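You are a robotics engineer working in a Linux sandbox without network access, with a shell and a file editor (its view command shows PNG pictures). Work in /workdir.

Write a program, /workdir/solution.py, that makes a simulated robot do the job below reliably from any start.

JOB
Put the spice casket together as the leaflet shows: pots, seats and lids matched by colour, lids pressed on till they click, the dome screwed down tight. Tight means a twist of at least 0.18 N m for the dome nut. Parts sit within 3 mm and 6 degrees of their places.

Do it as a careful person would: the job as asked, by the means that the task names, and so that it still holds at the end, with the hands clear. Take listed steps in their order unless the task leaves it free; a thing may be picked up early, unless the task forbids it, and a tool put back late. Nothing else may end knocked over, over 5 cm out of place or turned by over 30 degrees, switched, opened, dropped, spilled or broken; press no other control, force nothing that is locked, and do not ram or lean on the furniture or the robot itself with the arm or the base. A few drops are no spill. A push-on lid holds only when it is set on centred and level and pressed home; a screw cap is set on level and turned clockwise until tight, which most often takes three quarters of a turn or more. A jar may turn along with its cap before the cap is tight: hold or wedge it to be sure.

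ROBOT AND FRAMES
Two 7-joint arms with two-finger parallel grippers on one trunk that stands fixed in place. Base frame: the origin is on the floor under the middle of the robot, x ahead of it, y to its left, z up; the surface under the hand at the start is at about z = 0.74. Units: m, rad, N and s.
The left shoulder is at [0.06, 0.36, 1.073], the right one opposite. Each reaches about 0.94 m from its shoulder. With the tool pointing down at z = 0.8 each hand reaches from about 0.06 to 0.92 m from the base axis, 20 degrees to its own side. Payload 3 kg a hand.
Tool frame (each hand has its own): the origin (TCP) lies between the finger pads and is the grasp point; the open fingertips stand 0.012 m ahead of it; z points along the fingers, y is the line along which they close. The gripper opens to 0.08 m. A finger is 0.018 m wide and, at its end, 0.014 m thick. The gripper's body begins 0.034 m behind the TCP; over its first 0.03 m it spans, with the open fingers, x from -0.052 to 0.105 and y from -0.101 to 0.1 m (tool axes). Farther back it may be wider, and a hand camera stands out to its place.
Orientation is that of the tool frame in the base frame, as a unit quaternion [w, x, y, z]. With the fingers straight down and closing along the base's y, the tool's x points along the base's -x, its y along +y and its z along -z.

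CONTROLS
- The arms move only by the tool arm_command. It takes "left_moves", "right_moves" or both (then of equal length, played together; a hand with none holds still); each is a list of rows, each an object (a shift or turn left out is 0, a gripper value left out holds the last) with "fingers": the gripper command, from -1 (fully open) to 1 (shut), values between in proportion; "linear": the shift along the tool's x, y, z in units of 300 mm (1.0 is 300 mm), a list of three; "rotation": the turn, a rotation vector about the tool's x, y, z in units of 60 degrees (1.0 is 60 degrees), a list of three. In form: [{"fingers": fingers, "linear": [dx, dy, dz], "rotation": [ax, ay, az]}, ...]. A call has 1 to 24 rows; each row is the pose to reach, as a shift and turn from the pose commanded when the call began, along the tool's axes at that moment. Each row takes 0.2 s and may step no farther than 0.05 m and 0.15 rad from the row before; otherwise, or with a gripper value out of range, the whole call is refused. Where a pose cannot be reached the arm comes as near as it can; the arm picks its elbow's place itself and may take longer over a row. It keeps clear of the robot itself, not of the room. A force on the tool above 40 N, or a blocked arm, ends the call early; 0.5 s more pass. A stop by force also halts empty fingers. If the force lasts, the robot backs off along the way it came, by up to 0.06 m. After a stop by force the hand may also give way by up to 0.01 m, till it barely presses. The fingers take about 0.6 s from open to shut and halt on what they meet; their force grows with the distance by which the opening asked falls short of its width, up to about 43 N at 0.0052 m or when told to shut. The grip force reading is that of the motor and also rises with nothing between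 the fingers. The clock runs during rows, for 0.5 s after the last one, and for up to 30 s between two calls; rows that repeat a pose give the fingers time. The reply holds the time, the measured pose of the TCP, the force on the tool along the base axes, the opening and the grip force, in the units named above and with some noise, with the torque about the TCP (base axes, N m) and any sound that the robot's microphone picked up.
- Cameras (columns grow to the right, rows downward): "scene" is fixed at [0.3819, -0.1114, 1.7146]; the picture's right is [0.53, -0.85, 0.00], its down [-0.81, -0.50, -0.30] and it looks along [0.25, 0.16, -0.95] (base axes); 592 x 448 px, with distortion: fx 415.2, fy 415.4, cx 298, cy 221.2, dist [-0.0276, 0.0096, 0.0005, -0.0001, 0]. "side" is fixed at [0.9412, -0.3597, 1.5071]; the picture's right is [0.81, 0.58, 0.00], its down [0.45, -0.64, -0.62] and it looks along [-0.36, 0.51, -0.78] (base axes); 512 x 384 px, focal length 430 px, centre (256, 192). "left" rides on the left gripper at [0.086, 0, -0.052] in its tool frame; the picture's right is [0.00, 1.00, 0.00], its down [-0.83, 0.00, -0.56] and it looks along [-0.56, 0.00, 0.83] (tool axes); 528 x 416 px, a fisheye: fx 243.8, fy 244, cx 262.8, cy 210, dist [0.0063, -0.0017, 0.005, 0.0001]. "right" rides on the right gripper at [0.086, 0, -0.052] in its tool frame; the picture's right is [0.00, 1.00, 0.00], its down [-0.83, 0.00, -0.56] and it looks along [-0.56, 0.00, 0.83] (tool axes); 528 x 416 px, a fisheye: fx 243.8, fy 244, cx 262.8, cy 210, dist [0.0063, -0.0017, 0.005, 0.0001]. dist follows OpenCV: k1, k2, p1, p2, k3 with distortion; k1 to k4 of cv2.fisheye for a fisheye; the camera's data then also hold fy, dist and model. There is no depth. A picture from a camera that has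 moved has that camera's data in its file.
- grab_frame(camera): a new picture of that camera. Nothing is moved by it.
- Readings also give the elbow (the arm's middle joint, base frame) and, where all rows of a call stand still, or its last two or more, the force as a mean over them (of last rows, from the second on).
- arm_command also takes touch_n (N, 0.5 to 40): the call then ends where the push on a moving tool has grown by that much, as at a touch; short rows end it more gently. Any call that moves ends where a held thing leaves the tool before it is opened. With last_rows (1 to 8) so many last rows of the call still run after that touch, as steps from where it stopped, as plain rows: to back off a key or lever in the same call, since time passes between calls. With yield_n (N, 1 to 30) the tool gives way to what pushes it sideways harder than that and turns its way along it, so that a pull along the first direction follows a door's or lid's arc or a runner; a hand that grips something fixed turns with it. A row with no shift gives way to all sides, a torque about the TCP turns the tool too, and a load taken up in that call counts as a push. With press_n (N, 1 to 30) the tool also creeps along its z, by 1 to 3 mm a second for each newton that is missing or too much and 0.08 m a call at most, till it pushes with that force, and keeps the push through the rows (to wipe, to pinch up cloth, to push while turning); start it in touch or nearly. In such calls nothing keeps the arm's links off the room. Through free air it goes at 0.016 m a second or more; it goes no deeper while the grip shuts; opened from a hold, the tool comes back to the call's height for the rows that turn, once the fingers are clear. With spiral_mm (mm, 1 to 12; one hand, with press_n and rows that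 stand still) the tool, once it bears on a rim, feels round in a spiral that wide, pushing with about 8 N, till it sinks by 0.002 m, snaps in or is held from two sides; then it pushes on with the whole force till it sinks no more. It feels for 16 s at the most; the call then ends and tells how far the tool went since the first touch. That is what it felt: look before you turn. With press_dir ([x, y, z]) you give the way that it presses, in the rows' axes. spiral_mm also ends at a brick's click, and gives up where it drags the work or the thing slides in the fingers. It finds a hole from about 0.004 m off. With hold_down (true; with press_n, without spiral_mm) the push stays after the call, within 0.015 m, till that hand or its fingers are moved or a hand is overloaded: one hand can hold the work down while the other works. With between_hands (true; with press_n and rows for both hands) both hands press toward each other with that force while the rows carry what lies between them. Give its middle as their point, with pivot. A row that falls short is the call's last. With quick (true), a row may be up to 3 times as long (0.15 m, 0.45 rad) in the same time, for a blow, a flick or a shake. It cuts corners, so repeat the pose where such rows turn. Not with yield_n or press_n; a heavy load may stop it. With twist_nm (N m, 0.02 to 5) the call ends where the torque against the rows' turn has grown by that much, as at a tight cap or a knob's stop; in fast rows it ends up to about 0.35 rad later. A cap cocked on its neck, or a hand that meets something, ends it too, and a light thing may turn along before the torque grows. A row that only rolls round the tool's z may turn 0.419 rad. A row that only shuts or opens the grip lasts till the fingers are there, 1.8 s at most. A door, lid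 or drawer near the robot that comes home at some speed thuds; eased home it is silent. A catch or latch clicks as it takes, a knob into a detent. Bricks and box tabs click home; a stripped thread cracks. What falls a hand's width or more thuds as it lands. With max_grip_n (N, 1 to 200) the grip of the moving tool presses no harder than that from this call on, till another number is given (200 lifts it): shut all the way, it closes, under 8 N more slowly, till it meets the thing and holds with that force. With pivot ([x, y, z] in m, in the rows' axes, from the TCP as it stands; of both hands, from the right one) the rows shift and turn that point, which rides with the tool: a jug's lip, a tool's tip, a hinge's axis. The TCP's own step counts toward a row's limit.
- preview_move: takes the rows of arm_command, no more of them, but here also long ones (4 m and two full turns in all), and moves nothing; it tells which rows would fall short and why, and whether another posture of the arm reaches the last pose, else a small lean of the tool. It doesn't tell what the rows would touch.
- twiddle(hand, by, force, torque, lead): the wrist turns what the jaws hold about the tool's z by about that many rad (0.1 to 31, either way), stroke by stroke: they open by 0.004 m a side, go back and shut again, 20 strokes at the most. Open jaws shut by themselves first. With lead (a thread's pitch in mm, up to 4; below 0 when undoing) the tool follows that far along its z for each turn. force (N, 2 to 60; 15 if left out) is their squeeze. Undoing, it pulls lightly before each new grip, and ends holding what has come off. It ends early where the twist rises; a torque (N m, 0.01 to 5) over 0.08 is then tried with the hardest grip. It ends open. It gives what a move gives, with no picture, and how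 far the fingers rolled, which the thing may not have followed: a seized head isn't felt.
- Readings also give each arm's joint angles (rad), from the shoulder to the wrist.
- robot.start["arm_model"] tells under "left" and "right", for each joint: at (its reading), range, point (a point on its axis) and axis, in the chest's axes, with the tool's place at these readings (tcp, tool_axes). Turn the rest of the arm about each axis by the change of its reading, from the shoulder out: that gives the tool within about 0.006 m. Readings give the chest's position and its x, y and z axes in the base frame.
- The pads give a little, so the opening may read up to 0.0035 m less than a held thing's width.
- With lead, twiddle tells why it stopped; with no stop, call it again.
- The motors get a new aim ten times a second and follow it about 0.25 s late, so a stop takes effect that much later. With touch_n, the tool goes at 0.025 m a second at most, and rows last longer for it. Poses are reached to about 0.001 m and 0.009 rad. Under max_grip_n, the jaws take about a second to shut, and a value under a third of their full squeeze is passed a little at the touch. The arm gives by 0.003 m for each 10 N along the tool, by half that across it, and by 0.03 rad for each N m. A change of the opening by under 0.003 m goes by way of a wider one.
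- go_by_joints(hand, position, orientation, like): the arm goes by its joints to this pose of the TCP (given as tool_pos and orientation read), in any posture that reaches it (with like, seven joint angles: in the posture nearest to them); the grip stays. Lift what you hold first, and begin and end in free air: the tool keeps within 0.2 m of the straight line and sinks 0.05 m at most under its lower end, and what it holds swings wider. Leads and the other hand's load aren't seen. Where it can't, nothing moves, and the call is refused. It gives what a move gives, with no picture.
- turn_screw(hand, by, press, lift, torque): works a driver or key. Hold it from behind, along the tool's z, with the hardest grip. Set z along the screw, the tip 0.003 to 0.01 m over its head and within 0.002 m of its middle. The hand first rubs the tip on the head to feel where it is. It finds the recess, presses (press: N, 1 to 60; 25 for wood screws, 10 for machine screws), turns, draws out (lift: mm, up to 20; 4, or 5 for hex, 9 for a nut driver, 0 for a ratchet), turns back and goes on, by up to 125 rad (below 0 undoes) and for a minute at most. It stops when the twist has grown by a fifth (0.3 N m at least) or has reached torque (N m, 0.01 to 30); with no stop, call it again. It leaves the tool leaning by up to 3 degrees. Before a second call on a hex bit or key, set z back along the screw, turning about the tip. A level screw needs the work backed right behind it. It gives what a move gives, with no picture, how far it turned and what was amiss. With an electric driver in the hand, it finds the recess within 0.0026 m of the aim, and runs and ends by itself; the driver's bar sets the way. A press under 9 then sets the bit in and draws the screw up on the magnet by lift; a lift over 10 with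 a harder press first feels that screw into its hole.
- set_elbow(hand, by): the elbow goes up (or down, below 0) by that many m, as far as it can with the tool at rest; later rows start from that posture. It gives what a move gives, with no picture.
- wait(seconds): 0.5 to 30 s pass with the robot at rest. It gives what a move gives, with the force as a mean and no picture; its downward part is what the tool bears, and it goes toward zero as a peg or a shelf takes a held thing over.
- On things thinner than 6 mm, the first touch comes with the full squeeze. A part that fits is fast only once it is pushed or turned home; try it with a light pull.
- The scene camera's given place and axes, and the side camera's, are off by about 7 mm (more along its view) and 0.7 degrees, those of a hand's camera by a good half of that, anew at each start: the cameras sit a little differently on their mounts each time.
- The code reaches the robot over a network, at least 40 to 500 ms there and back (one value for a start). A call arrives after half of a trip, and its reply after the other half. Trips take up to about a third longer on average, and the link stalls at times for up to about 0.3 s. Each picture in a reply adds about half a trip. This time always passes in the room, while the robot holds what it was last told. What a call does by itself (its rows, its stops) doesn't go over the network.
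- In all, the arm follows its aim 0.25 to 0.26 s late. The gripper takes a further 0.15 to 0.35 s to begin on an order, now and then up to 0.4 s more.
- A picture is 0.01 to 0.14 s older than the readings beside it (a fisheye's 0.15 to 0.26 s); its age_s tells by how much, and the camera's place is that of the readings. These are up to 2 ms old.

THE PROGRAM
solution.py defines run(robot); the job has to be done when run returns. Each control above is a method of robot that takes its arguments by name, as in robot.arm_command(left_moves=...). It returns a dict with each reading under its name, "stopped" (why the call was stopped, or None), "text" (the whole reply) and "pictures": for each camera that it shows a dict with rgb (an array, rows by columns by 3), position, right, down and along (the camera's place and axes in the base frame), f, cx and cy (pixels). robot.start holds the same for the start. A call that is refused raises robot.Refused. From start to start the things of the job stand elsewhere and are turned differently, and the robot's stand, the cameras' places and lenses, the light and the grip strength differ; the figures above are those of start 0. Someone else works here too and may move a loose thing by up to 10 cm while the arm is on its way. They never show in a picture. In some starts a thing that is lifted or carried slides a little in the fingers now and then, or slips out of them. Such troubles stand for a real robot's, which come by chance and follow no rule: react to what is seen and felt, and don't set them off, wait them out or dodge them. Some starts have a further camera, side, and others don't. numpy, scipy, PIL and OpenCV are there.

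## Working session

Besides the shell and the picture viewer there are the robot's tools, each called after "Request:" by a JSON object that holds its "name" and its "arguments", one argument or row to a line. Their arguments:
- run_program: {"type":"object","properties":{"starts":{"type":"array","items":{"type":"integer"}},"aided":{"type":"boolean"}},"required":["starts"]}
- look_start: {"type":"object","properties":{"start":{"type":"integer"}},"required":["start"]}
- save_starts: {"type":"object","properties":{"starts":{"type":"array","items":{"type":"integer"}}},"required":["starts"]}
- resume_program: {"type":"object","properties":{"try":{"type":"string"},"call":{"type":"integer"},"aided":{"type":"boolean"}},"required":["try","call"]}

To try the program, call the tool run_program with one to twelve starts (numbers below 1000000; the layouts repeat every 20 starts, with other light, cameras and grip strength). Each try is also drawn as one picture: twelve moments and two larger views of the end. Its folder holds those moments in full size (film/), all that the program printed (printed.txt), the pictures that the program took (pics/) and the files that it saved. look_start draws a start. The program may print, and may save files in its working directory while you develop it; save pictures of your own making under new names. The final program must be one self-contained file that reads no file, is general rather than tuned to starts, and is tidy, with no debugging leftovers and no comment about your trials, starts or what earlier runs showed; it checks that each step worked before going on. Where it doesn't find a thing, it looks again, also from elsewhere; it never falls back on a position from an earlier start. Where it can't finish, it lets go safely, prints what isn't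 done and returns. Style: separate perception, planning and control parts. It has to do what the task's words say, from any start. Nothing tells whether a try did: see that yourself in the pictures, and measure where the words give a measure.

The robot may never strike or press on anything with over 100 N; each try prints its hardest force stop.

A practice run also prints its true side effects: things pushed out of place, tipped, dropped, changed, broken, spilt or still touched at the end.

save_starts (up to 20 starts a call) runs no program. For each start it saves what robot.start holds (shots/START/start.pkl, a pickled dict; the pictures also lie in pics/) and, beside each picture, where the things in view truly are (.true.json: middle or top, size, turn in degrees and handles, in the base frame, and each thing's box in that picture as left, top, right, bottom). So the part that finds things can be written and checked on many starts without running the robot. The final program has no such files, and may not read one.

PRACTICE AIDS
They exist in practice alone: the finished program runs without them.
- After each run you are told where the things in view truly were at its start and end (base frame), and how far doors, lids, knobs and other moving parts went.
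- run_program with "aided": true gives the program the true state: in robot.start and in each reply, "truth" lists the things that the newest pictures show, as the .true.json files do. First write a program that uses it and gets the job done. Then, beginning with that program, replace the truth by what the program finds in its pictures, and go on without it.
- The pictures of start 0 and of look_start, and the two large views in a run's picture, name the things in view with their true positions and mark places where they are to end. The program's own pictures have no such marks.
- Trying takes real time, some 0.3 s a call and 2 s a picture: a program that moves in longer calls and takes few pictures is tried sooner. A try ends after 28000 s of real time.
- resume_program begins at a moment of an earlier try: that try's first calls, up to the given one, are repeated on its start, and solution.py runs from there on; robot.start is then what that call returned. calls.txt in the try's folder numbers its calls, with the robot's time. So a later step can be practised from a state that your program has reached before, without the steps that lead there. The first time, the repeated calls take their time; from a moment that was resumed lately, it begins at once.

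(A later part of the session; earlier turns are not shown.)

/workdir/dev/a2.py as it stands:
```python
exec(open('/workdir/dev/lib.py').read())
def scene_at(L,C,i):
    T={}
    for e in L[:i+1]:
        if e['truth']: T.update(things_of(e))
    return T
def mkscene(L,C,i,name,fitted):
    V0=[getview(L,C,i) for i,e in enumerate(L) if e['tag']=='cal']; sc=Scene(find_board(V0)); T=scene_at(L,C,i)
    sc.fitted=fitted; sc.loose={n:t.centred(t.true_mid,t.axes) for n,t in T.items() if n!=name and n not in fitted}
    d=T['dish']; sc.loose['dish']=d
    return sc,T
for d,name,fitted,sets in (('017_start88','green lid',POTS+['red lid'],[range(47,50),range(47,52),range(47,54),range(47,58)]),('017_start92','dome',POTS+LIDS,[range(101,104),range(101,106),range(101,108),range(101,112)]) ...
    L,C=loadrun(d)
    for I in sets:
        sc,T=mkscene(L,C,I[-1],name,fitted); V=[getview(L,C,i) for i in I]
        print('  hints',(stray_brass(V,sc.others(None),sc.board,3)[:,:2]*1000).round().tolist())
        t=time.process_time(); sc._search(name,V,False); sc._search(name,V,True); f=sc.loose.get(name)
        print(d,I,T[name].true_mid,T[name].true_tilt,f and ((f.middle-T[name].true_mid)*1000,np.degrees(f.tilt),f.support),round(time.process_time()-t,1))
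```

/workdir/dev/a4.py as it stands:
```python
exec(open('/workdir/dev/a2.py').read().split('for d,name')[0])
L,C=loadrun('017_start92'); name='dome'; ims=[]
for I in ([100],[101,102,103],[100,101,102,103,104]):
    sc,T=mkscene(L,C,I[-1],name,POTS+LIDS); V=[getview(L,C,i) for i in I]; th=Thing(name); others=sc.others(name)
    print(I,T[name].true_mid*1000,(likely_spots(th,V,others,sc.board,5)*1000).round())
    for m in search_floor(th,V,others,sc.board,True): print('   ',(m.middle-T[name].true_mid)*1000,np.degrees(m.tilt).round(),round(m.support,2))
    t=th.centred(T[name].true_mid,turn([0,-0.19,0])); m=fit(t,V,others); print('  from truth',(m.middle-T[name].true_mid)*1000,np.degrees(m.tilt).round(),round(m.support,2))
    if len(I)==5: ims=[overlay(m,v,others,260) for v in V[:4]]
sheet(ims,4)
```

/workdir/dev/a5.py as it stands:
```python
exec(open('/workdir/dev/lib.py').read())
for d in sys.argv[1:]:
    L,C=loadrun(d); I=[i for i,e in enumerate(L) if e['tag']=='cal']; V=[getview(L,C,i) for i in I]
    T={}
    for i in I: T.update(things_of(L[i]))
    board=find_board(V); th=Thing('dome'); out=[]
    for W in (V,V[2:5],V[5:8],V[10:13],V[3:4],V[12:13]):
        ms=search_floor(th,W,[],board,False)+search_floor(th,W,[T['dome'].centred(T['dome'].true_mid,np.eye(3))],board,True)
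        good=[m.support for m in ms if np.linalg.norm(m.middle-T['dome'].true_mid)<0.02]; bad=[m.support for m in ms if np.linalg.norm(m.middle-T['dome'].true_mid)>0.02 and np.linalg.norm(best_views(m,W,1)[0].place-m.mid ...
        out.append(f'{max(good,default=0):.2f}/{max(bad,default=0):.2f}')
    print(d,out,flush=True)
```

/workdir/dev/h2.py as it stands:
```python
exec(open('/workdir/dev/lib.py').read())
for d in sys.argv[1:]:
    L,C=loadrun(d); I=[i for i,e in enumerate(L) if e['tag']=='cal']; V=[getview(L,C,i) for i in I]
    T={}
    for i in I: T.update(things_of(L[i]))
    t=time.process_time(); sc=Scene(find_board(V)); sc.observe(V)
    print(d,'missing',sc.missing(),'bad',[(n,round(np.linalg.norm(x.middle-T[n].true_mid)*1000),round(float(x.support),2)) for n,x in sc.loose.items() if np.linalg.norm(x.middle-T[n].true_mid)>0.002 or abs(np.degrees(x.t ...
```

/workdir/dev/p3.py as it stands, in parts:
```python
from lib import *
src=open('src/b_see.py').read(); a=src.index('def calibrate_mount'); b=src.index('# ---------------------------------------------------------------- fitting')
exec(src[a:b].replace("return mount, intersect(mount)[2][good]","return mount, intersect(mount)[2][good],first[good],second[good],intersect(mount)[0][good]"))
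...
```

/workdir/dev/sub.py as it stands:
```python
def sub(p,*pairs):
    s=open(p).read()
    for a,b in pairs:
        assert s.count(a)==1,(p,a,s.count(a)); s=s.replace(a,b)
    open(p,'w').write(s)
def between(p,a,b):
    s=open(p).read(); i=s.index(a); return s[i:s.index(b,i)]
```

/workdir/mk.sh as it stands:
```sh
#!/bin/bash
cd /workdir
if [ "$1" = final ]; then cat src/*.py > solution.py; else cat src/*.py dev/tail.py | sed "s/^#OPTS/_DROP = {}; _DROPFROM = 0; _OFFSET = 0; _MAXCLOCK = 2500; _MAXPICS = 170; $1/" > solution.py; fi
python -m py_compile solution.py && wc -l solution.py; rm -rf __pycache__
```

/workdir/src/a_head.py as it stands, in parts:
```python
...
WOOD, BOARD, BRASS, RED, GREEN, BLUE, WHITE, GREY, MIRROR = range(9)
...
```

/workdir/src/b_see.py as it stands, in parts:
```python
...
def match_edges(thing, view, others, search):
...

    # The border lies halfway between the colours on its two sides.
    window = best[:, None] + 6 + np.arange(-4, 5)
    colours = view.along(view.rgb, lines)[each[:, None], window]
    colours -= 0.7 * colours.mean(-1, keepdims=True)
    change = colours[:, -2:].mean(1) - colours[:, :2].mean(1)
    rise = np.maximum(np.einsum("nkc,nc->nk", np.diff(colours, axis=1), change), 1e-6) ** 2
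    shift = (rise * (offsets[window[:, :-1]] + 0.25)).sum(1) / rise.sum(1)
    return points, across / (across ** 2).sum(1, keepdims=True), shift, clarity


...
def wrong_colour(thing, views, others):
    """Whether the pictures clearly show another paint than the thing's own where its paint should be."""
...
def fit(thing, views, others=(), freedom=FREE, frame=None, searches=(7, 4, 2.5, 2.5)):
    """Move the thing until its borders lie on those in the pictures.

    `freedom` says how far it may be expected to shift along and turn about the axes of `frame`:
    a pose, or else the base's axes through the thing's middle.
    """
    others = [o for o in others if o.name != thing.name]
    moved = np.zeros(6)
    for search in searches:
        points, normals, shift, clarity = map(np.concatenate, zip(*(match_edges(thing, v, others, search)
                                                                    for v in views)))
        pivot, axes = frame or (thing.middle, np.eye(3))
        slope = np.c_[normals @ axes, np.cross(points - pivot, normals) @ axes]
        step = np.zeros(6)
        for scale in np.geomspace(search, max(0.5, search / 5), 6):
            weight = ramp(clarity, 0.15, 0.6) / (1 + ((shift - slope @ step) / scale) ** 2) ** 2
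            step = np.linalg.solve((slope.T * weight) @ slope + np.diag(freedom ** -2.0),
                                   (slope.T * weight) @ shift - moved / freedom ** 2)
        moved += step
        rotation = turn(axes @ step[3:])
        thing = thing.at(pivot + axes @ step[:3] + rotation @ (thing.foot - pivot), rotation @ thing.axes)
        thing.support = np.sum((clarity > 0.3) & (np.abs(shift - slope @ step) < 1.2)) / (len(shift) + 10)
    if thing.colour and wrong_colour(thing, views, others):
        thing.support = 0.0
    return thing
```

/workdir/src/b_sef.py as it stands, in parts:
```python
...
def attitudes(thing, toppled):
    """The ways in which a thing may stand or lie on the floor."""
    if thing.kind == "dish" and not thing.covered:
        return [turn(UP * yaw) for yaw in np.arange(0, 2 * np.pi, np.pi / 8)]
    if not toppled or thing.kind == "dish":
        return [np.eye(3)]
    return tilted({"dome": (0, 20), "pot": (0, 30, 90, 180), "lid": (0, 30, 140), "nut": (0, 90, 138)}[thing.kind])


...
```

```bash
cd /workdir; cp src/b_see.py /tmp/b_see_keep.py; python - <<'EOF'
import sys; sys.path.insert(0,'dev')
from sub import *
sub('src/b_see.py',
('''    return points, across / (across ** 2).sum(1, keepdims=True), shift, clarity
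''','''    lost = (material.max(0) == GREY) & (material.min(0) < 0) & (maps[..., GREY].mean(1) > 0.7)
    kept = ~lost | (each % 3 == 0)
    return tuple(a[kept] for a in (points, across / (across ** 2).sum(1, keepdims=True), shift, clarity))
'''))
sub('src/b_sef.py',('"dome": (0, 20)','"dome": (0, 11, 24)'))
EOF
export OMP_NUM_THREADS=1; python dev/a4.py
(python dev/a5.py $(cd runs; ls -d 017*|head -6) > /tmp/o1 & python dev/a5.py $(cd runs; ls -d 016*|head -6) > /tmp/o2; wait); cat /tmp/o1 /tmp/o2
```

```text
[100] [390. 223. 794.] [[ 382.  221.  740.]
 [ 442. -184.  740.]
 [ 462.  191.  740.]
 [ 407.  326.  740.]]
    [-6.25 -1.16 -0.86] 2.0 0.59
    [-6.06 -1.37 -0.05] 2.0 0.54
    [-6.2  -1.02 -1.31] 2.0 0.56
    [-6.22 -1.41 -0.16] 2.0 0.56
  from truth [-1.11 -0.31  0.69] 8.0 0.52
[101, 102, 103] [390. 223. 794.] [[382. 226. 740.]
 [362. 446. 740.]
 [762.  66. 752.]
 [462. 181. 740.]
 [857.  71. 740.]]
    [ 0.18 -0.27  1.05] 11.0 0.49
    [-11.64  -6.35   2.45] 14.0 0.31
    [-11.75  -6.37   2.46] 14.0 0.3
    [-6.78  2.23  0.47] 5.0 0.29
  from truth [ 0.12 -0.24  1.07] 11.0 0.48
[100, 101, 102, 103, 104] [390. 223. 794.] [[382. 226. 740.]
 [837. 146. 752.]
 [362. 446. 740.]
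 [462. 186. 740.]
 [887.  31. 740.]]
    [-6.87 -0.63  0.35] 1.0 0.37
    [-0.31 -0.54  1.09] 10.0 0.46
    [-8.56  4.54  0.34] 9.0 0.31
    [-7.01 -3.65  1.09] 5.0 0.35
  from truth [-0.25 -0.54  1.13] 10.0 0.46
017_start74 ['0.80/0.11', '0.76/0.09', '0.76/0.13', '0.00/0.14', '0.84/0.26', '0.00/0.25']
017_start82 ['0.77/0.31', '0.80/0.29', '0.74/0.26', '0.00/0.18', '0.77/0.35', '0.00/0.25']
017_start83 ['0.78/0.16', '0.78/0.14', '0.76/0.20', '0.00/0.27', '0.86/0.31', '0.00/0.31']
017_start84 ['0.79/0.25', '0.82/0.21', '0.78/0.20', '0.00/0.19', '0.87/0.17', '0.00/0.35']
017_start85 ['0.84/0.26', '0.78/0.20', '0.87/0.25', '0.00/0.22', '0.84/0.22', '0.00/0.22']
017_start88 ['0.81/0.18', '0.84/0.21', '0.79/0.00', '0.77/0.30', '0.72/0.00', '0.00/0.27']
016_start73 ['0.81/0.00', '0.79/0.00', '0.77/0.27', '0.00/0.23', '0.00/0.36', '0.00/0.24']
016_start74 ['0.82/0.33', '0.79/0.08', '0.80/0.00', '0.00/0.13', '0.86/0.26', '0.00/0.23']
016_start75 ['0.80/0.25', '0.80/0.19', '0.79/0.00', '0.00/0.16', '0.00/0.35', '0.00/0.29']
016_start76 ['0.82/0.22', '0.79/0.25', '0.84/0.24', '0.00/0.25', '0.00/0.24', '0.00/0.20']
016_start77 ['0.79/0.33', '0.82/0.24', '0.81/0.20', '0.00/0.20', '0.89/0.29', '0.00/0.27']
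016_start78 ['0.76/0.23', '0.79/0.00', '0.78/0.25', '0.00/0.21', '0.00/0.40', '0.00/0.26']
```

```bash
cd /workdir; cp /tmp/b_see_keep.py src/b_see.py; python - <<'EOF'
import sys; sys.path.insert(0,'dev')
from sub import *
sub('src/b_see.py',
('''    if thing.colour and wrong_colour(thing, views, others):
''','''    if thing.kind == "dome":    # its grey outline is lost before a grey background
        thing.support *= 1.25
    elif thing.colour and wrong_colour(thing, views, others):
'''))
EOF
export OMP_NUM_THREADS=1; (python dev/a2.py > /tmp/o1 &  python dev/h2.py $(cd runs; ls -d 017*) > /tmp/o2; wait); cat /tmp/o1 /tmp/o2
```

```text
  hints [[1036.0, 102.0], [712.0, -204.0], [609.0, -423.0]]
017_start88 range(47, 50) [0.91 0.48 0.75] 141 None 7.9
  hints [[901.0, 473.0], [906.0, 143.0], [712.0, -204.0]]
017_start88 range(47, 52) [0.91 0.48 0.75] 141 None 8.2
  hints [[901.0, 473.0], [906.0, 143.0], [702.0, -204.0]]
017_start88 range(47, 54) [0.91 0.48 0.75] 141 None 10.6
  hints [[911.0, 483.0], [906.0, 143.0], [1109.0, 321.0]]
017_start88 range(47, 58) [0.91 0.48 0.75] 141 (array([-0.  , -0.23,  0.31]), np.float64(140.39605396570138), np.float64(0.8709677419354839)) 12.0
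  hints [[377.0, 271.0], [927.0, 171.0], [637.0, -239.0]]
017_start92 range(101, 104) [0.39 0.22 0.79] 11 (array([ 0.16, -0.25,  1.08]), np.float64(11.271801250771272), np.float64(0.5508474576271186)) 5.7
  hints [[377.0, 271.0], [907.0, 171.0], [1137.0, 141.0]]
017_start92 range(101, 106) [0.39 0.22 0.79] 11 (array([-0.02, -0.42,  1.14]), np.float64(10.941718279038552), np.float64(0.5402542372881356)) 5.8
  hints [[377.0, 271.0], [907.0, 171.0], [1137.0, 141.0]]
017_start92 range(101, 108) [0.39 0.22 0.79] 11 (array([-0.24, -0.47,  1.13]), np.float64(10.526812420211984), np.float64(0.537819253438114)) 5.8
  hints [[377.0, 271.0], [907.0, 181.0], [1047.0, 201.0]]
017_start92 range(101, 112) [0.39 0.22 0.79] 11 (array([-0.12, -0.48,  1.14]), np.float64(10.76779126067446), np.float64(0.49594395280235987)) 6.6
017_start74 missing [] bad [] weak [('blue pot', 0.6), ('blue lid', 0.58), ('white lid', 0.59)] cpu 61
017_start82 missing [] bad [] weak [('blue lid', 0.59), ('white lid', 0.62)] cpu 38
017_start83 missing [] bad [] weak [('blue pot', 0.65), ('white lid', 0.63)] cpu 37
017_start84 missing [] bad [] weak [('white lid', 0.65)] cpu 30
017_start85 missing [] bad [] weak [('blue lid', 0.58), ('white lid', 0.58)] cpu 39
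017_start88 missing [] bad [] weak [] cpu 17
017_start89 missing [] bad [] weak [('white lid', 0.62)] cpu 31
017_start90 missing [] bad [] weak [] cpu 22
017_start91 missing [] bad [] weak [] cpu 22
017_start92 missing [] bad [] weak [('white lid', 0.61)] cpu 38
```

```bash
cd /workdir; ./mk.sh "_DROP={'pot':0.15,'lid':0.2,'nut':0.4,'dome':0.35,'dish':0.5}; _MAXCLOCK=3000; _MAXPICS=220"
```

```text
2009 solution.py
```

Request:
{"name": "run_program", "arguments": {
  "starts": [82,85,88,92,93,94,95,96,97,98],
  "aided": true
}}

```text
start 82: the program ran to its end; ended at 754 s after 406 calls; force stops 0; side effects: none; picture: runs/018_start82/film.png
truly, at the start (base frame, m): casket dish middle [0.586, 0.242, 0.807], turned -3.0 degrees; red spice pot middle [0.737, 0.162, 0.771], turned 140.0 degrees; green spice pot middle [0.57, -0.034, 0.771], turned -113.0 degrees; blue spice pot middle [0.508, 0.105, 0.759], turned 139.0 degrees; white spice pot middle [0.77, 0.033, 0.771], turned -147.0 degrees; engraved dome middle [0.67, 0.442, 0.796], turned -90.0 degrees; red pot lid middle [0.497, 0.035, 0.751], turned 178.0 degrees; green pot lid middle [0.67, 0.12, 0.763], turned -90.0 degrees; blue pot lid middle [0.713, -0.033, 0.763], turned -88.0 degrees; white pot lid middle [0.67, 0.044, 0.763], turned -90.0 degrees; dome nut middle [0.756, -0.097, 0.755], turned -71.0 degrees; tumbler middle [0.656, -0.213, 0.769], turned -90.0 degrees; tumbler middle [0.575, -0.213, 0.769], turned -90.0 degrees; tumbler middle [0.656, -0.132, 0.769], turned -90.0 degrees; tumbler middle [0.575, -0.132, 0.769], turned -90.0 degrees; tumbler middle [0.656, -0.294, 0.769], turned -90.0 degrees
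truly, at the end (base frame, m): casket dish middle [0.584, 0.246, 0.807], turned -2.0 degrees; red spice pot middle [0.612, 0.273, 0.776], turned 175.0 degrees; green spice pot middle [0.556, 0.276, 0.776], turned -134.0 degrees; blue spice pot middle [0.554, 0.219, 0.776], turned -5.0 degrees; white spice pot middle [0.611, 0.217, 0.776], turned 1.0 degrees; engraved dome middle [0.583, 0.247, 0.807], turned -89.0 degrees; red pot lid middle [0.612, 0.273, 0.801], turned -162.0 degrees; green pot lid middle [0.556, 0.276, 0.801], turned -84.0 degrees; blue pot lid middle [0.554, 0.219, 0.801], turned -120.0 degrees; white pot lid middle [0.611, 0.217, 0.801], turned 6.0 degrees; dome nut middle [0.584, 0.246, 0.867], turned -64.0 degrees; brown carton left bottom flap middle [0.388, -0.44, 0.748], turned to 0.0 degrees (shut 90.0, open 0.0); brown carton front bottom flap middle [0.384, -0.47, 0.742], turned to 0.0 degrees (shut 90.0, open 0.0); brown carton left wall middle [0.465, -0.44, 0.748], turned to 2.0 degrees (shut 90.0, open 0.0); brown carton middle [0.465, -0.47, 0.742], turned -90.0 degrees; brown carton back bottom flap middle [0.384, -0.61, 0.751], turned to 0.0 degrees (shut 90.0, open 0.0)
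truly, parts that move: brown carton left bottom flap turns from 90 (shut) to 0 (open) degrees: 0 at the start, 0 to 0 on the way, 0 at the end; brown carton front bottom flap turns from 90 (shut) to 0 (open) degrees: 0 at the start, 0 to 0 on the way, 0 at the end; brown carton left wall turns from 90 (shut) to 0 (open) degrees: 2 at the start, 2 to 2 on the way, 2 at the end; brown carton back bottom flap turns from 90 (shut) to 0 (open) degrees: 0 at the start, 0 to 0 on the way, 0 at the end
235 trouble: the green pot cannot be put in with this grip
365 trouble: dropped on purpose green lid
754 the casket is assembled
fitted 10 clock 753.5 cpu 102

start 85: the program ran to its end; ended at 806 s after 385 calls; force stops 0; side effects: none; picture: runs/018_start85/film.png
truly, at the start (base frame, m): casket dish middle [0.621, 0.142, 0.807], turned -89.0 degrees; red spice pot middle [0.704, 0.009, 0.771], turned -89.0 degrees; green spice pot middle [0.444, -0.1, 0.759], turned 151.0 degrees; blue spice pot middle [0.493, 0.007, 0.767], turned 30.0 degrees; white spice pot middle [0.716, -0.087, 0.771], turned 76.0 degrees; engraved dome middle [0.617, 0.329, 0.796], turned -89.0 degrees; red pot lid middle [0.517, -0.066, 0.763], turned -179.0 degrees; green pot lid middle [0.624, 0.007, 0.763], turned -89.0 degrees; blue pot lid middle [0.644, -0.137, 0.763], turned 58.0 degrees; white pot lid middle [0.626, -0.068, 0.763], turned -89.0 degrees; dome nut middle [0.786, -0.124, 0.755], turned -115.0 degrees; tumbler middle [0.525, -0.313, 0.769], turned -90.0 degrees; tumbler middle [0.525, -0.394, 0.769], turned -90.0 degrees; tumbler middle [0.606, -0.313, 0.769], turned -90.0 degrees; tumbler middle [0.525, -0.232, 0.769], turned -90.0 degrees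; tumbler middle [0.606, -0.394, 0.769], turned -90.0 degrees
truly, at the end (base frame, m): casket dish middle [0.621, 0.143, 0.807], turned -88.0 degrees; red spice pot middle [0.65, 0.116, 0.776], turned -156.0 degrees; green spice pot middle [0.649, 0.172, 0.776], turned -156.0 degrees; blue spice pot middle [0.593, 0.17, 0.776], turned 133.0 degrees; white spice pot middle [0.594, 0.114, 0.776], turned -119.0 degrees; engraved dome middle [0.621, 0.143, 0.807], turned -86.0 degrees; red pot lid middle [0.65, 0.116, 0.801], turned 115.0 degrees; green pot lid middle [0.649, 0.172, 0.801], turned 175.0 degrees; blue pot lid middle [0.593, 0.17, 0.801], turned 82.0 degrees; white pot lid middle [0.594, 0.114, 0.801], turned 130.0 degrees; dome nut middle [0.621, 0.143, 0.867], turned -128.0 degrees; brown carton left wall middle [0.415, -0.54, 0.748], turned to 2.0 degrees (shut 90.0, open 0.0); brown carton left bottom flap middle [0.338, -0.54, 0.748], turned to 0.0 degrees (shut 90.0, open 0.0); brown carton middle [0.415, -0.57, 0.742], turned -90.0 degrees; brown carton left top flap middle [0.492, -0.54, 0.748], turned to 0.0 degrees (shut 90.0, open 0.0); brown carton front bottom flap middle [0.334, -0.57, 0.742], turned to 0.0 degrees (shut 90.0, open 0.0)
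truly, parts that move: brown carton left wall turns from 90 (shut) to 0 (open) degrees: 2 at the start, 2 to 2 on the way, 2 at the end; brown carton left bottom flap turns from 90 (shut) to 0 (open) degrees: 0 at the start, 0 to 0 on the way, 0 at the end; brown carton left top flap turns from 90 (shut) to 0 (open) degrees: 0 at the start, 0 to 0 on the way, 0 at the end; brown carton front bottom flap turns from 90 (shut) to 0 (open) degrees: 0 at the start, 0 to 0 on the way, 0 at the end
126 trouble: the right arm was stopped: stopped in row 7 (right hand): the held thing left the tool; the commanded pose is now the measured one
375 trouble: dropped on purpose red lid
438 trouble: dropped on purpose green lid
806 the casket is assembled
fitted 10 clock 806.3 cpu 103

start 88: the program ran to its end; ended at 1017 s after 555 calls; force stops 0; side effects: none; picture: runs/018_start88/film.png
truly, at the start (base frame, m): casket dish middle [0.717, 0.15, 0.807], turned -91.0 degrees; red spice pot middle [0.795, 0.014, 0.771], turned -91.0 degrees; green spice pot middle [0.633, -0.136, 0.771], turned -91.0 degrees; blue spice pot middle [0.635, 0.016, 0.771], turned -91.0 degrees; white spice pot middle [0.794, -0.062, 0.771], turned -91.0 degrees; engraved dome middle [0.719, 0.337, 0.796], turned -91.0 degrees; red pot lid middle [0.634, -0.06, 0.763], turned -91.0 degrees; green pot lid middle [0.731, 0.009, 0.763], turned 100.0 degrees; blue pot lid middle [0.895, -0.151, 0.751], turned 31.0 degrees; white pot lid middle [0.699, -0.085, 0.763], turned -173.0 degrees; dome nut middle [0.551, 0.004, 0.755], turned -160.0 degrees; tumbler middle [0.625, -0.232, 0.769], turned -90.0 degrees; tumbler middle [0.625, -0.313, 0.769], turned -90.0 degrees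; tumbler middle [0.706, -0.232, 0.769], turned -90.0 degrees; tumbler middle [0.706, -0.313, 0.769], turned -90.0 degrees; tumbler middle [0.625, -0.394, 0.769], turned -90.0 degrees
truly, at the end (base frame, m): casket dish middle [0.717, 0.15, 0.807], turned -91.0 degrees; red spice pot middle [0.745, 0.121, 0.776], turned -156.0 degrees; green spice pot middle [0.745, 0.178, 0.776], turned -169.0 degrees; blue spice pot middle [0.69, 0.178, 0.776], turned 25.0 degrees; white spice pot middle [0.689, 0.122, 0.776], turned -91.0 degrees; engraved dome middle [0.718, 0.149, 0.807], turned -39.0 degrees; red pot lid middle [0.745, 0.121, 0.801], turned -116.0 degrees; green pot lid middle [0.745, 0.178, 0.801], turned 99.0 degrees; blue pot lid middle [0.69, 0.178, 0.801], turned -13.0 degrees; white pot lid middle [0.689, 0.122, 0.801], turned -121.0 degrees; dome nut middle [0.717, 0.15, 0.867], turned -175.0 degrees; brown carton left bottom flap middle [0.438, -0.54, 0.748], turned to 0.0 degrees (shut 90.0, open 0.0); brown carton front bottom flap middle [0.434, -0.57, 0.742], turned to 0.0 degrees (shut 90.0, open 0.0); brown carton left wall middle [0.515, -0.54, 0.748], turned to 2.0 degrees (shut 90.0, open 0.0); brown carton middle [0.515, -0.57, 0.742], turned -90.0 degrees; brown carton left top flap middle [0.593, -0.54, 0.748], turned to 0.0 degrees (shut 90.0, open 0.0)
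truly, parts that move: brown carton left bottom flap turns from 90 (shut) to 0 (open) degrees: 0 at the start, 0 to 0 on the way, 0 at the end; brown carton front bottom flap turns from 90 (shut) to 0 (open) degrees: 0 at the start, 0 to 0 on the way, 0 at the end; brown carton left wall turns from 90 (shut) to 0 (open) degrees: 2 at the start, 2 to 2 on the way, 2 at the end; brown carton left top flap turns from 90 (shut) to 0 (open) degrees: 0 at the start, 0 to 0 on the way, 0 at the end
174 trouble: dropped on purpose blue pot
340 trouble: the left arm was stopped: stopped in row 9 (left hand): the held thing left the tool; the commanded pose is now the measured one
366 trouble: the hand met something beside the blue pot
529 trouble: dropped on purpose red lid
722 trouble: dropped on purpose dome
1017 the casket is assembled
fitted 10 clock 1016.7 cpu 103

start 92: the program ran to its end; ended at 2170 s after 855 calls; force stops 0; side effects: none; picture: runs/018_start92/film.png
truly, at the start (base frame, m): casket dish middle [0.561, 0.26, 0.803], turned -171.0 degrees; red spice pot middle [0.8, 0.12, 0.771], turned -90.0 degrees; green spice pot middle [0.586, -0.036, 0.766], turned 116.0 degrees; blue spice pot middle [0.573, 0.108, 0.759], turned -25.0 degrees; white spice pot middle [0.812, 0.017, 0.771], turned -91.0 degrees; engraved dome middle [0.72, 0.442, 0.796], turned -90.0 degrees; red pot lid middle [0.64, 0.044, 0.763], turned -90.0 degrees; green pot lid middle [0.708, 0.144, 0.763], turned 47.0 degrees; blue pot lid middle [0.795, -0.114, 0.751], turned 94.0 degrees; white pot lid middle [0.72, 0.044, 0.763], turned -90.0 degrees; dome nut middle [0.693, -0.042, 0.767], turned 64.0 degrees; tumbler middle [0.625, -0.213, 0.769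], turned -90.0 degrees; tumbler middle [0.625, -0.294, 0.769], turned -90.0 degrees; tumbler middle [0.625, -0.132, 0.769], turned -90.0 degrees; tumbler middle [0.706, -0.213, 0.769], turned -90.0 degrees; tumbler middle [0.706, -0.294, 0.769], turned -90.0 degrees
truly, at the end (base frame, m): casket dish middle [0.519, 0.265, 0.795], turned -169.0 degrees; red spice pot middle [0.497, 0.232, 0.764], turned -63.0 degrees; green spice pot middle [0.551, 0.242, 0.764], turned -147.0 degrees; blue spice pot middle [0.542, 0.297, 0.764], turned 15.0 degrees; white spice pot middle [0.486, 0.288, 0.764], turned -114.0 degrees; engraved dome middle [0.72, 0.442, 0.796], turned -90.0 degrees; red pot lid middle [0.497, 0.232, 0.789], turned 168.0 degrees; green pot lid middle [0.551, 0.242, 0.789], turned 171.0 degrees; blue pot lid middle [0.542, 0.297, 0.789], turned 97.0 degrees; white pot lid middle [0.491, 0.292, 0.78], turned -125.0 degrees; dome nut middle [0.693, -0.042, 0.767], turned 64.0 degrees; brown carton left bottom flap middle [0.438, -0.44, 0.748], turned to 0.0 degrees (shut 90.0, open 0.0); brown carton front bottom flap middle [0.434, -0.47, 0.742], turned to 0.0 degrees (shut 90.0, open 0.0); brown carton back bottom flap middle [0.434, -0.61, 0.751], turned to 0.0 degrees (shut 90.0, open 0.0); brown carton left wall middle [0.515, -0.44, 0.748], turned to 2.0 degrees (shut 90.0, open 0.0); brown carton middle [0.515, -0.47, 0.742], turned -90.0 degrees
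truly, parts that move: brown carton left bottom flap turns from 90 (shut) to 0 (open) degrees: 0 at the start, 0 to 0 on the way, 0 at the end; brown carton front bottom flap turns from 90 (shut) to 0 (open) degrees: 0 at the start, 0 to 0 on the way, 0 at the end; brown carton back bottom flap turns from 90 (shut) to 0 (open) degrees: 0 at the start, 0 to 0 on the way, 0 at the end; brown carton left wall turns from 90 (shut) to 0 (open) degrees: 2 at the start, 2 to 2 on the way, 2 at the end; brown carton back wall turns from 90 (shut) to 0 (open) degrees: 178 at the start, 178 to 178 on the way, 178 at the end; brown carton left top flap turns from 90 (shut) to 0 (open) degrees: 0 at the start, 0 to 0 on the way, 0 at the end; brown carton front top flap turns from 90 (shut) to 0 (open) degrees: 0 at the start, 0 to 0 on the way, 0 at the end
249 trouble: dropped on purpose green pot
476 trouble: dropped on purpose green lid
542 trouble: dropped on purpose white lid
741 trouble: dropped on purpose blue lid
1757 stuck: not found: white lid
2146 stuck: not found: white lid
2170 not done: white lid, dome, nut
fitted 7 clock 2169.7 cpu 787

start 93: the program ran to its end; ended at 1093 s after 567 calls; force stops 0; side effects: none; picture: runs/018_start93/film.png
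truly, at the start (base frame, m): casket dish middle [0.62, 0.155, 0.807], turned -90.0 degrees; red spice pot middle [0.7, 0.02, 0.771], turned -90.0 degrees; green spice pot middle [0.507, -0.16, 0.771], turned 19.0 degrees; blue spice pot middle [0.474, -0.04, 0.759], turned -58.0 degrees; white spice pot middle [0.7, -0.056, 0.771], turned -90.0 degrees; engraved dome middle [0.62, 0.342, 0.796], turned -90.0 degrees; red pot lid middle [0.54, -0.056, 0.763], turned -90.0 degrees; green pot lid middle [0.62, 0.02, 0.763], turned -90.0 degrees; blue pot lid middle [0.654, -0.155, 0.763], turned -40.0 degrees; white pot lid middle [0.62, -0.056, 0.763], turned -90.0 degrees; dome nut middle [0.754, -0.133, 0.755], turned -95.0 degrees; tumbler middle [0.606, -0.232, 0.769], turned -90.0 degrees; tumbler middle [0.525, -0.232, 0.769], turned -90.0 degrees; tumbler middle [0.606, -0.313, 0.769], turned -90.0 degrees; tumbler middle [0.525, -0.313, 0.769], turned -90.0 degrees; tumbler middle [0.606, -0.394, 0.769], turned -90.0 degrees
truly, at the end (base frame, m): casket dish middle [0.62, 0.155, 0.807], turned -90.0 degrees; red spice pot middle [0.648, 0.126, 0.776], turned -131.0 degrees; green spice pot middle [0.648, 0.183, 0.776], turned -158.0 degrees; blue spice pot middle [0.592, 0.183, 0.776], turned 86.0 degrees; white spice pot middle [0.592, 0.127, 0.776], turned 69.0 degrees; engraved dome middle [0.62, 0.155, 0.807], turned -90.0 degrees; red pot lid middle [0.648, 0.126, 0.801], turned -135.0 degrees; green pot lid middle [0.648, 0.183, 0.801], turned -91.0 degrees; blue pot lid middle [0.592, 0.183, 0.801], turned 76.0 degrees; white pot lid middle [0.592, 0.127, 0.801], turned 135.0 degrees; dome nut middle [0.62, 0.155, 0.867], turned -119.0 degrees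; brown carton left wall middle [0.415, -0.54, 0.748], turned to 2.0 degrees (shut 90.0, open 0.0); brown carton left bottom flap middle [0.338, -0.54, 0.748], turned to 0.0 degrees (shut 90.0, open 0.0); brown carton middle [0.415, -0.57, 0.742], turned -90.0 degrees; brown carton left top flap middle [0.493, -0.54, 0.748], turned to 0.0 degrees (shut 90.0, open 0.0); brown carton front bottom flap middle [0.334, -0.57, 0.742], turned to 0.0 degrees (shut 90.0, open 0.0)
truly, parts that move: brown carton left wall turns from 90 (shut) to 0 (open) degrees: 2 at the start, 2 to 2 on the way, 2 at the end; brown carton left bottom flap turns from 90 (shut) to 0 (open) degrees: 0 at the start, 0 to 0 on the way, 0 at the end; brown carton left top flap turns from 90 (shut) to 0 (open) degrees: 0 at the start, 0 to 0 on the way, 0 at the end; brown carton front bottom flap turns from 90 (shut) to 0 (open) degrees: 0 at the start, 0 to 0 on the way, 0 at the end
184 trouble: dropped on purpose green pot
250 trouble: dropped on purpose red pot
268 trouble: the left arm was stopped: stopped in row 7 (left hand): the held thing left the tool; the commanded pose is now the measured one
516 trouble: dropped on purpose green lid
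671 trouble: dropped on purpose nut
1093 the casket is assembled
fitted 10 clock 1093.0 cpu 131

start 94: the program ran to its end; ended at 844 s after 418 calls; force stops 0; side effects: none; picture: runs/018_start94/film.png
truly, at the start (base frame, m): casket dish middle [0.67, 0.155, 0.807], turned -90.0 degrees; red spice pot middle [0.75, 0.02, 0.771], turned -90.0 degrees; green spice pot middle [0.594, -0.092, 0.771], turned -27.0 degrees; blue spice pot middle [0.528, 0.099, 0.765], turned -108.0 degrees; white spice pot middle [0.75, -0.056, 0.771], turned -90.0 degrees; engraved dome middle [0.67, 0.342, 0.796], turned -90.0 degrees; red pot lid middle [0.577, -0.018, 0.763], turned -171.0 degrees; green pot lid middle [0.67, 0.02, 0.763], turned -90.0 degrees; blue pot lid middle [0.733, -0.139, 0.763], turned -13.0 degrees; white pot lid middle [0.67, -0.056, 0.763], turned -90.0 degrees; dome nut middle [0.492, -0.107, 0.755], turned -109.0 degrees; tumbler middle [0.656, -0.232, 0.769], turned -90.0 degrees; tumbler middle [0.575, -0.232, 0.769], turned -90.0 degrees; tumbler middle [0.656, -0.313, 0.769], turned -90.0 degrees; tumbler middle [0.575, -0.313, 0.769], turned -90.0 degrees; tumbler middle [0.656, -0.394, 0.769], turned -90.0 degrees
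truly, at the end (base frame, m): casket dish middle [0.67, 0.154, 0.807], turned -90.0 degrees; red spice pot middle [0.699, 0.125, 0.776], turned -48.0 degrees; green spice pot middle [0.699, 0.182, 0.776], turned -20.0 degrees; blue spice pot middle [0.642, 0.183, 0.776], turned 71.0 degrees; white spice pot middle [0.642, 0.126, 0.776], turned -29.0 degrees; engraved dome middle [0.671, 0.154, 0.807], turned -90.0 degrees; red pot lid middle [0.699, 0.125, 0.801], turned 151.0 degrees; green pot lid middle [0.699, 0.182, 0.801], turned -91.0 degrees; blue pot lid middle [0.642, 0.183, 0.801], turned -111.0 degrees; white pot lid middle [0.642, 0.126, 0.801], turned -91.0 degrees; dome nut middle [0.67, 0.154, 0.867], turned -123.0 degrees; brown carton left bottom flap middle [0.388, -0.54, 0.748], turned to 0.0 degrees (shut 90.0, open 0.0); brown carton left wall middle [0.465, -0.54, 0.748], turned to 2.0 degrees (shut 90.0, open 0.0); brown carton front bottom flap middle [0.384, -0.57, 0.742], turned to 0.0 degrees (shut 90.0, open 0.0); brown carton middle [0.465, -0.57, 0.742], turned -90.0 degrees; brown carton left top flap middle [0.542, -0.54, 0.748], turned to 0.0 degrees (shut 90.0, open 0.0)
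truly, parts that move: brown carton left bottom flap turns from 90 (shut) to 0 (open) degrees: 0 at the start, 0 to 0 on the way, 0 at the end; brown carton left wall turns from 90 (shut) to 0 (open) degrees: 2 at the start, 2 to 2 on the way, 2 at the end; brown carton front bottom flap turns from 90 (shut) to 0 (open) degrees: 0 at the start, 0 to 0 on the way, 0 at the end; brown carton left top flap turns from 90 (shut) to 0 (open) degrees: 0 at the start, 0 to 0 on the way, 0 at the end
217 trouble: dropped on purpose red pot
522 trouble: dropped on purpose dome
587 trouble: dropped on purpose nut
844 the casket is assembled
fitted 10 clock 843.7 cpu 93

start 95: the program ran to its end; ended at 506 s after 307 calls; force stops 0; side effects: none; picture: runs/018_start95/film.png
truly, at the start (base frame, m): casket dish middle [0.62, 0.205, 0.807], turned -90.0 degrees; red spice pot middle [0.7, 0.07, 0.771], turned -90.0 degrees; green spice pot middle [0.556, -0.099, 0.771], turned 26.0 degrees; blue spice pot middle [0.472, 0.104, 0.759], turned 149.0 degrees; white spice pot middle [0.7, -0.006, 0.771], turned -90.0 degrees; engraved dome middle [0.62, 0.392, 0.796], turned -90.0 degrees; red pot lid middle [0.446, -0.038, 0.751], turned 82.0 degrees; green pot lid middle [0.603, 0.066, 0.763], turned -150.0 degrees; blue pot lid middle [0.7, -0.082, 0.763], turned -90.0 degrees; white pot lid middle [0.612, -0.01, 0.763], turned 20.0 degrees; dome nut middle [0.663, -0.179, 0.755], turned 74.0 degrees; tumbler middle [0.606, -0.263, 0.769], turned -90.0 degrees; tumbler middle [0.606, -0.182, 0.769], turned -90.0 degrees; tumbler middle [0.606, -0.344, 0.769], turned -90.0 degrees; tumbler middle [0.525, -0.263, 0.769], turned -90.0 degrees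; tumbler middle [0.525, -0.182, 0.769], turned -90.0 degrees
truly, at the end (base frame, m): casket dish middle [0.62, 0.205, 0.807], turned -90.0 degrees; red spice pot middle [0.648, 0.177, 0.776], turned -143.0 degrees; green spice pot middle [0.648, 0.234, 0.776], turned 146.0 degrees; blue spice pot middle [0.592, 0.233, 0.776], turned -129.0 degrees; white spice pot middle [0.592, 0.177, 0.776], turned 68.0 degrees; engraved dome middle [0.62, 0.392, 0.796], turned -90.0 degrees; red pot lid middle [0.49, 0.021, 0.759], turned 89.0 degrees; green pot lid middle [0.648, 0.234, 0.801], turned -150.0 degrees; blue pot lid middle [0.7, -0.082, 0.763], turned -90.0 degrees; white pot lid middle [0.564, 0.205, 0.782], turned 10.0 degrees; dome nut middle [0.663, -0.179, 0.755], turned 74.0 degrees; brown carton left wall middle [0.415, -0.49, 0.748], turned to 2.0 degrees (shut 90.0, open 0.0); brown carton left bottom flap middle [0.338, -0.49, 0.748], turned to 0.0 degrees (shut 90.0, open 0.0); brown carton middle [0.415, -0.52, 0.742], turned -90.0 degrees; brown carton left top flap middle [0.493, -0.49, 0.748], turned to 0.0 degrees (shut 90.0, open 0.0); brown carton front bottom flap middle [0.334, -0.52, 0.742], turned to 0.0 degrees (shut 90.0, open 0.0)
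truly, parts that move: brown carton left wall turns from 90 (shut) to 0 (open) degrees: 2 at the start, 2 to 2 on the way, 2 at the end; brown carton left bottom flap turns from 90 (shut) to 0 (open) degrees: 0 at the start, 0 to 0 on the way, 0 at the end; brown carton left top flap turns from 90 (shut) to 0 (open) degrees: 0 at the start, 0 to 0 on the way, 0 at the end; brown carton front bottom flap turns from 90 (shut) to 0 (open) degrees: 0 at the start, 0 to 0 on the way, 0 at the end
209 trouble: the left arm was stopped: stopped in row 7 (left hand): the held thing left the tool; the commanded pose is now the measured one
256 trouble: the left arm was stopped: stopped in row 10 (left hand): the held thing left the tool; the commanded pose is now the measured one
337 trouble: dropped on purpose red lid
395 trouble: dropped on purpose white lid
450 stuck: out of reach: white lid
485 stuck: out of reach: white lid
506 not done: red lid, blue lid, white lid, dome, nut
fitted 5 clock 506.4 cpu 150

start 96: the program ran to its end; ended at 1175 s after 627 calls; force stops 0; side effects: none; picture: runs/018_start96/film.png
truly, at the start (base frame, m): casket dish middle [0.72, 0.105, 0.807], turned -90.0 degrees; red spice pot middle [0.8, -0.03, 0.771], turned -90.0 degrees; green spice pot middle [0.621, -0.21, 0.771], turned 0.0 degrees; blue spice pot middle [0.555, 0.042, 0.759], turned -45.0 degrees; white spice pot middle [0.8, -0.106, 0.771], turned -90.0 degrees; engraved dome middle [0.72, 0.292, 0.796], turned -90.0 degrees; red pot lid middle [0.631, -0.079, 0.763], turned -59.0 degrees; green pot lid middle [0.72, -0.03, 0.763], turned -90.0 degrees; blue pot lid middle [0.8, -0.182, 0.763], turned -90.0 degrees; white pot lid middle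 [0.72, -0.106, 0.763], turned -90.0 degrees; dome nut middle [0.858, -0.245, 0.755], turned -164.0 degrees; tumbler middle [0.625, -0.282, 0.769], turned -90.0 degrees; tumbler middle [0.625, -0.363, 0.769], turned -90.0 degrees; tumbler middle [0.706, -0.282, 0.769], turned -90.0 degrees; blue work board middle [0.72, 0.08, 0.746], turned -90.0 degrees; tumbler middle [0.706, -0.363, 0.769], turned -90.0 degrees
truly, at the end (base frame, m): casket dish middle [0.72, 0.105, 0.807], turned -90.0 degrees; red spice pot middle [0.748, 0.077, 0.776], turned -30.0 degrees; green spice pot middle [0.748, 0.133, 0.776], turned -120.0 degrees; blue spice pot middle [0.692, 0.134, 0.776], turned -122.0 degrees; white spice pot middle [0.691, 0.078, 0.776], turned 160.0 degrees; engraved dome middle [0.72, 0.105, 0.807], turned -73.0 degrees; red pot lid middle [0.748, 0.077, 0.801], turned -80.0 degrees; green pot lid middle [0.748, 0.133, 0.801], turned -90.0 degrees; blue pot lid middle [0.692, 0.134, 0.801], turned -120.0 degrees; white pot lid middle [0.691, 0.078, 0.801], turned -90.0 degrees; dome nut middle [0.72, 0.105, 0.867], turned 111.0 degrees; brown carton left bottom flap middle [0.438, -0.59, 0.748], turned to 0.0 degrees (shut 90.0, open 0.0); brown carton front bottom flap middle [0.434, -0.62, 0.742], turned to 0.0 degrees (shut 90.0, open 0.0); brown carton left wall middle [0.515, -0.59, 0.748], turned to 2.0 degrees (shut 90.0, open 0.0); brown carton middle [0.515, -0.62, 0.742], turned -90.0 degrees; tumbler middle [0.625, -0.444, 0.769], turned -90.0 degrees
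truly, parts that move: brown carton left bottom flap turns from 90 (shut) to 0 (open) degrees: 0 at the start, 0 to 0 on the way, 0 at the end; brown carton front bottom flap turns from 90 (shut) to 0 (open) degrees: 0 at the start, 0 to 0 on the way, 0 at the end; brown carton left wall turns from 90 (shut) to 0 (open) degrees: 2 at the start, 2 to 2 on the way, 2 at the end; brown carton left top flap turns from 90 (shut) to 0 (open) degrees: 0 at the start, 0 to 0 on the way, 0 at the end; brown carton front top flap turns from 90 (shut) to 0 (open) degrees: 0 at the start, 0 to 0 on the way, 0 at the end
121 trouble: dropped on purpose white pot
154 trouble: dropped on purpose blue pot
468 trouble: dropped on purpose red lid
596 trouble: dropped on purpose white lid
692 trouble: the blue lid cannot be put in with this grip
697 trouble: dropped on purpose blue lid
762 trouble: dropped on purpose dome
861 trouble: dropped on purpose nut
1175 the casket is assembled
fitted 10 clock 1175.0 cpu 156

start 97: the program ran to its end; ended at 880 s after 450 calls; force stops 0; side effects: none; picture: runs/018_start97/film.png
truly, at the start (base frame, m): casket dish middle [0.546, 0.163, 0.807], turned -88.0 degrees; red spice pot middle [0.692, 0.049, 0.771], turned -156.0 degrees; green spice pot middle [0.45, -0.083, 0.759], turned 101.0 degrees; blue spice pot middle [0.484, 0.041, 0.766], turned 68.0 degrees; white spice pot middle [0.7, -0.056, 0.771], turned -90.0 degrees; engraved dome middle [0.62, 0.342, 0.796], turned -90.0 degrees; red pot lid middle [0.516, -0.06, 0.763], turned 2.0 degrees; green pot lid middle [0.605, 0.005, 0.763], turned -78.0 degrees; blue pot lid middle [0.696, -0.164, 0.763], turned -107.0 degrees; white pot lid middle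 [0.62, -0.056, 0.763], turned -90.0 degrees; dome nut middle [0.483, -0.172, 0.755], turned -60.0 degrees; tumbler middle [0.525, -0.313, 0.769], turned -90.0 degrees; blue work board middle [0.62, 0.13, 0.746], turned -90.0 degrees; tumbler middle [0.525, -0.232, 0.769], turned -90.0 degrees; tumbler middle [0.606, -0.313, 0.769], turned -90.0 degrees; tumbler middle [0.525, -0.394, 0.769], turned -90.0 degrees
truly, at the end (base frame, m): casket dish middle [0.546, 0.163, 0.807], turned -88.0 degrees; red spice pot middle [0.574, 0.136, 0.776], turned -163.0 degrees; green spice pot middle [0.573, 0.193, 0.776], turned 170.0 degrees; blue spice pot middle [0.517, 0.191, 0.776], turned 150.0 degrees; white spice pot middle [0.519, 0.134, 0.776], turned 108.0 degrees; engraved dome middle [0.545, 0.164, 0.807], turned -88.0 degrees; red pot lid middle [0.574, 0.136, 0.801], turned 9.0 degrees; green pot lid middle [0.573, 0.193, 0.801], turned 22.0 degrees; blue pot lid middle [0.517, 0.191, 0.801], turned 27.0 degrees; white pot lid middle [0.519, 0.134, 0.801], turned -35.0 degrees; dome nut middle [0.546, 0.163, 0.867], turned -75.0 degrees; brown carton left wall middle [0.415, -0.54, 0.748], turned to 2.0 degrees (shut 90.0, open 0.0); brown carton left bottom flap middle [0.338, -0.54, 0.748], turned to 0.0 degrees (shut 90.0, open 0.0); brown carton middle [0.415, -0.57, 0.742], turned -90.0 degrees; brown carton left top flap middle [0.493, -0.54, 0.748], turned to 0.0 degrees (shut 90.0, open 0.0); brown carton front bottom flap middle [0.334, -0.57, 0.742], turned to 0.0 degrees (shut 90.0, open 0.0)
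truly, parts that move: brown carton left wall turns from 90 (shut) to 0 (open) degrees: 2 at the start, 2 to 2 on the way, 2 at the end; brown carton left bottom flap turns from 90 (shut) to 0 (open) degrees: 0 at the start, 0 to 0 on the way, 0 at the end; brown carton left top flap turns from 90 (shut) to 0 (open) degrees: 0 at the start, 0 to 0 on the way, 0 at the end; brown carton front bottom flap turns from 90 (shut) to 0 (open) degrees: 0 at the start, 0 to 0 on the way, 0 at the end
170 trouble: dropped on purpose blue pot
282 trouble: the left arm was stopped: stopped in row 7 (left hand): the held thing left the tool; the commanded pose is now the measured one
299 trouble: dropped on purpose white lid
355 trouble: dropped on purpose red lid
419 trouble: dropped on purpose blue lid
880 the casket is assembled
fitted 10 clock 880.2 cpu 125

start 98: the program ran to its end; ended at 892 s after 425 calls; force stops 0; side effects: none; picture: runs/018_start98/film.png
truly, at the start (base frame, m): casket dish middle [0.618, 0.235, 0.807], turned -1.0 degrees; red spice pot middle [0.7, 0.12, 0.771], turned -90.0 degrees; green spice pot middle [0.477, -0.062, 0.765], turned -118.0 degrees; blue spice pot middle [0.51, 0.115, 0.771], turned -85.0 degrees; white spice pot middle [0.7, 0.044, 0.771], turned -90.0 degrees; engraved dome middle [0.62, 0.442, 0.796], turned -90.0 degrees; red pot lid middle [0.54, 0.044, 0.763], turned -90.0 degrees; green pot lid middle [0.62, 0.12, 0.763], turned -90.0 degrees; blue pot lid middle [0.751, -0.04, 0.759], turned -56.0 degrees; white pot lid middle [0.62, 0.044, 0.763], turned -90.0 degrees; dome nut middle [0.448, 0.093, 0.755], turned -178.0 degrees; tumbler middle [0.525, -0.213, 0.769], turned -90.0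 degrees; tumbler middle [0.525, -0.132, 0.769], turned -90.0 degrees; tumbler middle [0.606, -0.213, 0.769], turned -90.0 degrees; tumbler middle [0.606, -0.132, 0.769], turned -90.0 degrees; tumbler middle [0.525, -0.294, 0.769], turned -90.0 degrees
truly, at the end (base frame, m): casket dish middle [0.608, 0.236, 0.807], turned -2.0 degrees; red spice pot middle [0.637, 0.263, 0.776], turned -29.0 degrees; green spice pot middle [0.582, 0.265, 0.776], turned 20.0 degrees; blue spice pot middle [0.579, 0.209, 0.776], turned 146.0 degrees; white spice pot middle [0.636, 0.207, 0.776], turned -160.0 degrees; engraved dome middle [0.609, 0.236, 0.807], turned -91.0 degrees; red pot lid middle [0.637, 0.263, 0.801], turned -78.0 degrees; green pot lid middle [0.582, 0.265, 0.801], turned 140.0 degrees; blue pot lid middle [0.579, 0.209, 0.801], turned 57.0 degrees; white pot lid middle [0.636, 0.207, 0.801], turned 6.0 degrees; dome nut middle [0.608, 0.236, 0.867], turned 168.0 degrees; brown carton left wall middle [0.415, -0.44, 0.748], turned to 2.0 degrees (shut 90.0, open 0.0); brown carton middle [0.415, -0.47, 0.742], turned -90.0 degrees; brown carton left bottom flap middle [0.338, -0.44, 0.748], turned to 0.0 degrees (shut 90.0, open 0.0); brown carton front bottom flap middle [0.334, -0.47, 0.742], turned to 0.0 degrees (shut 90.0, open 0.0); brown carton back wall middle [0.415, -0.61, 0.751], turned to 178.0 degrees (shut 90.0, open 0.0)
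truly, parts that move: brown carton left wall turns from 90 (shut) to 0 (open) degrees: 2 at the start, 2 to 2 on the way, 2 at the end; brown carton left bottom flap turns from 90 (shut) to 0 (open) degrees: 0 at the start, 0 to 0 on the way, 0 at the end; brown carton front bottom flap turns from 90 (shut) to 0 (open) degrees: 0 at the start, 0 to 0 on the way, 0 at the end; brown carton back wall turns from 90 (shut) to 0 (open) degrees: 178 at the start, 178 to 178 on the way, 178 at the end
225 trouble: dropped on purpose red pot
360 trouble: dropped on purpose red lid
440 trouble: dropped on purpose green lid
512 trouble: dropped on purpose blue lid
892 the casket is assembled
fitted 10 clock 891.7 cpu 93
```

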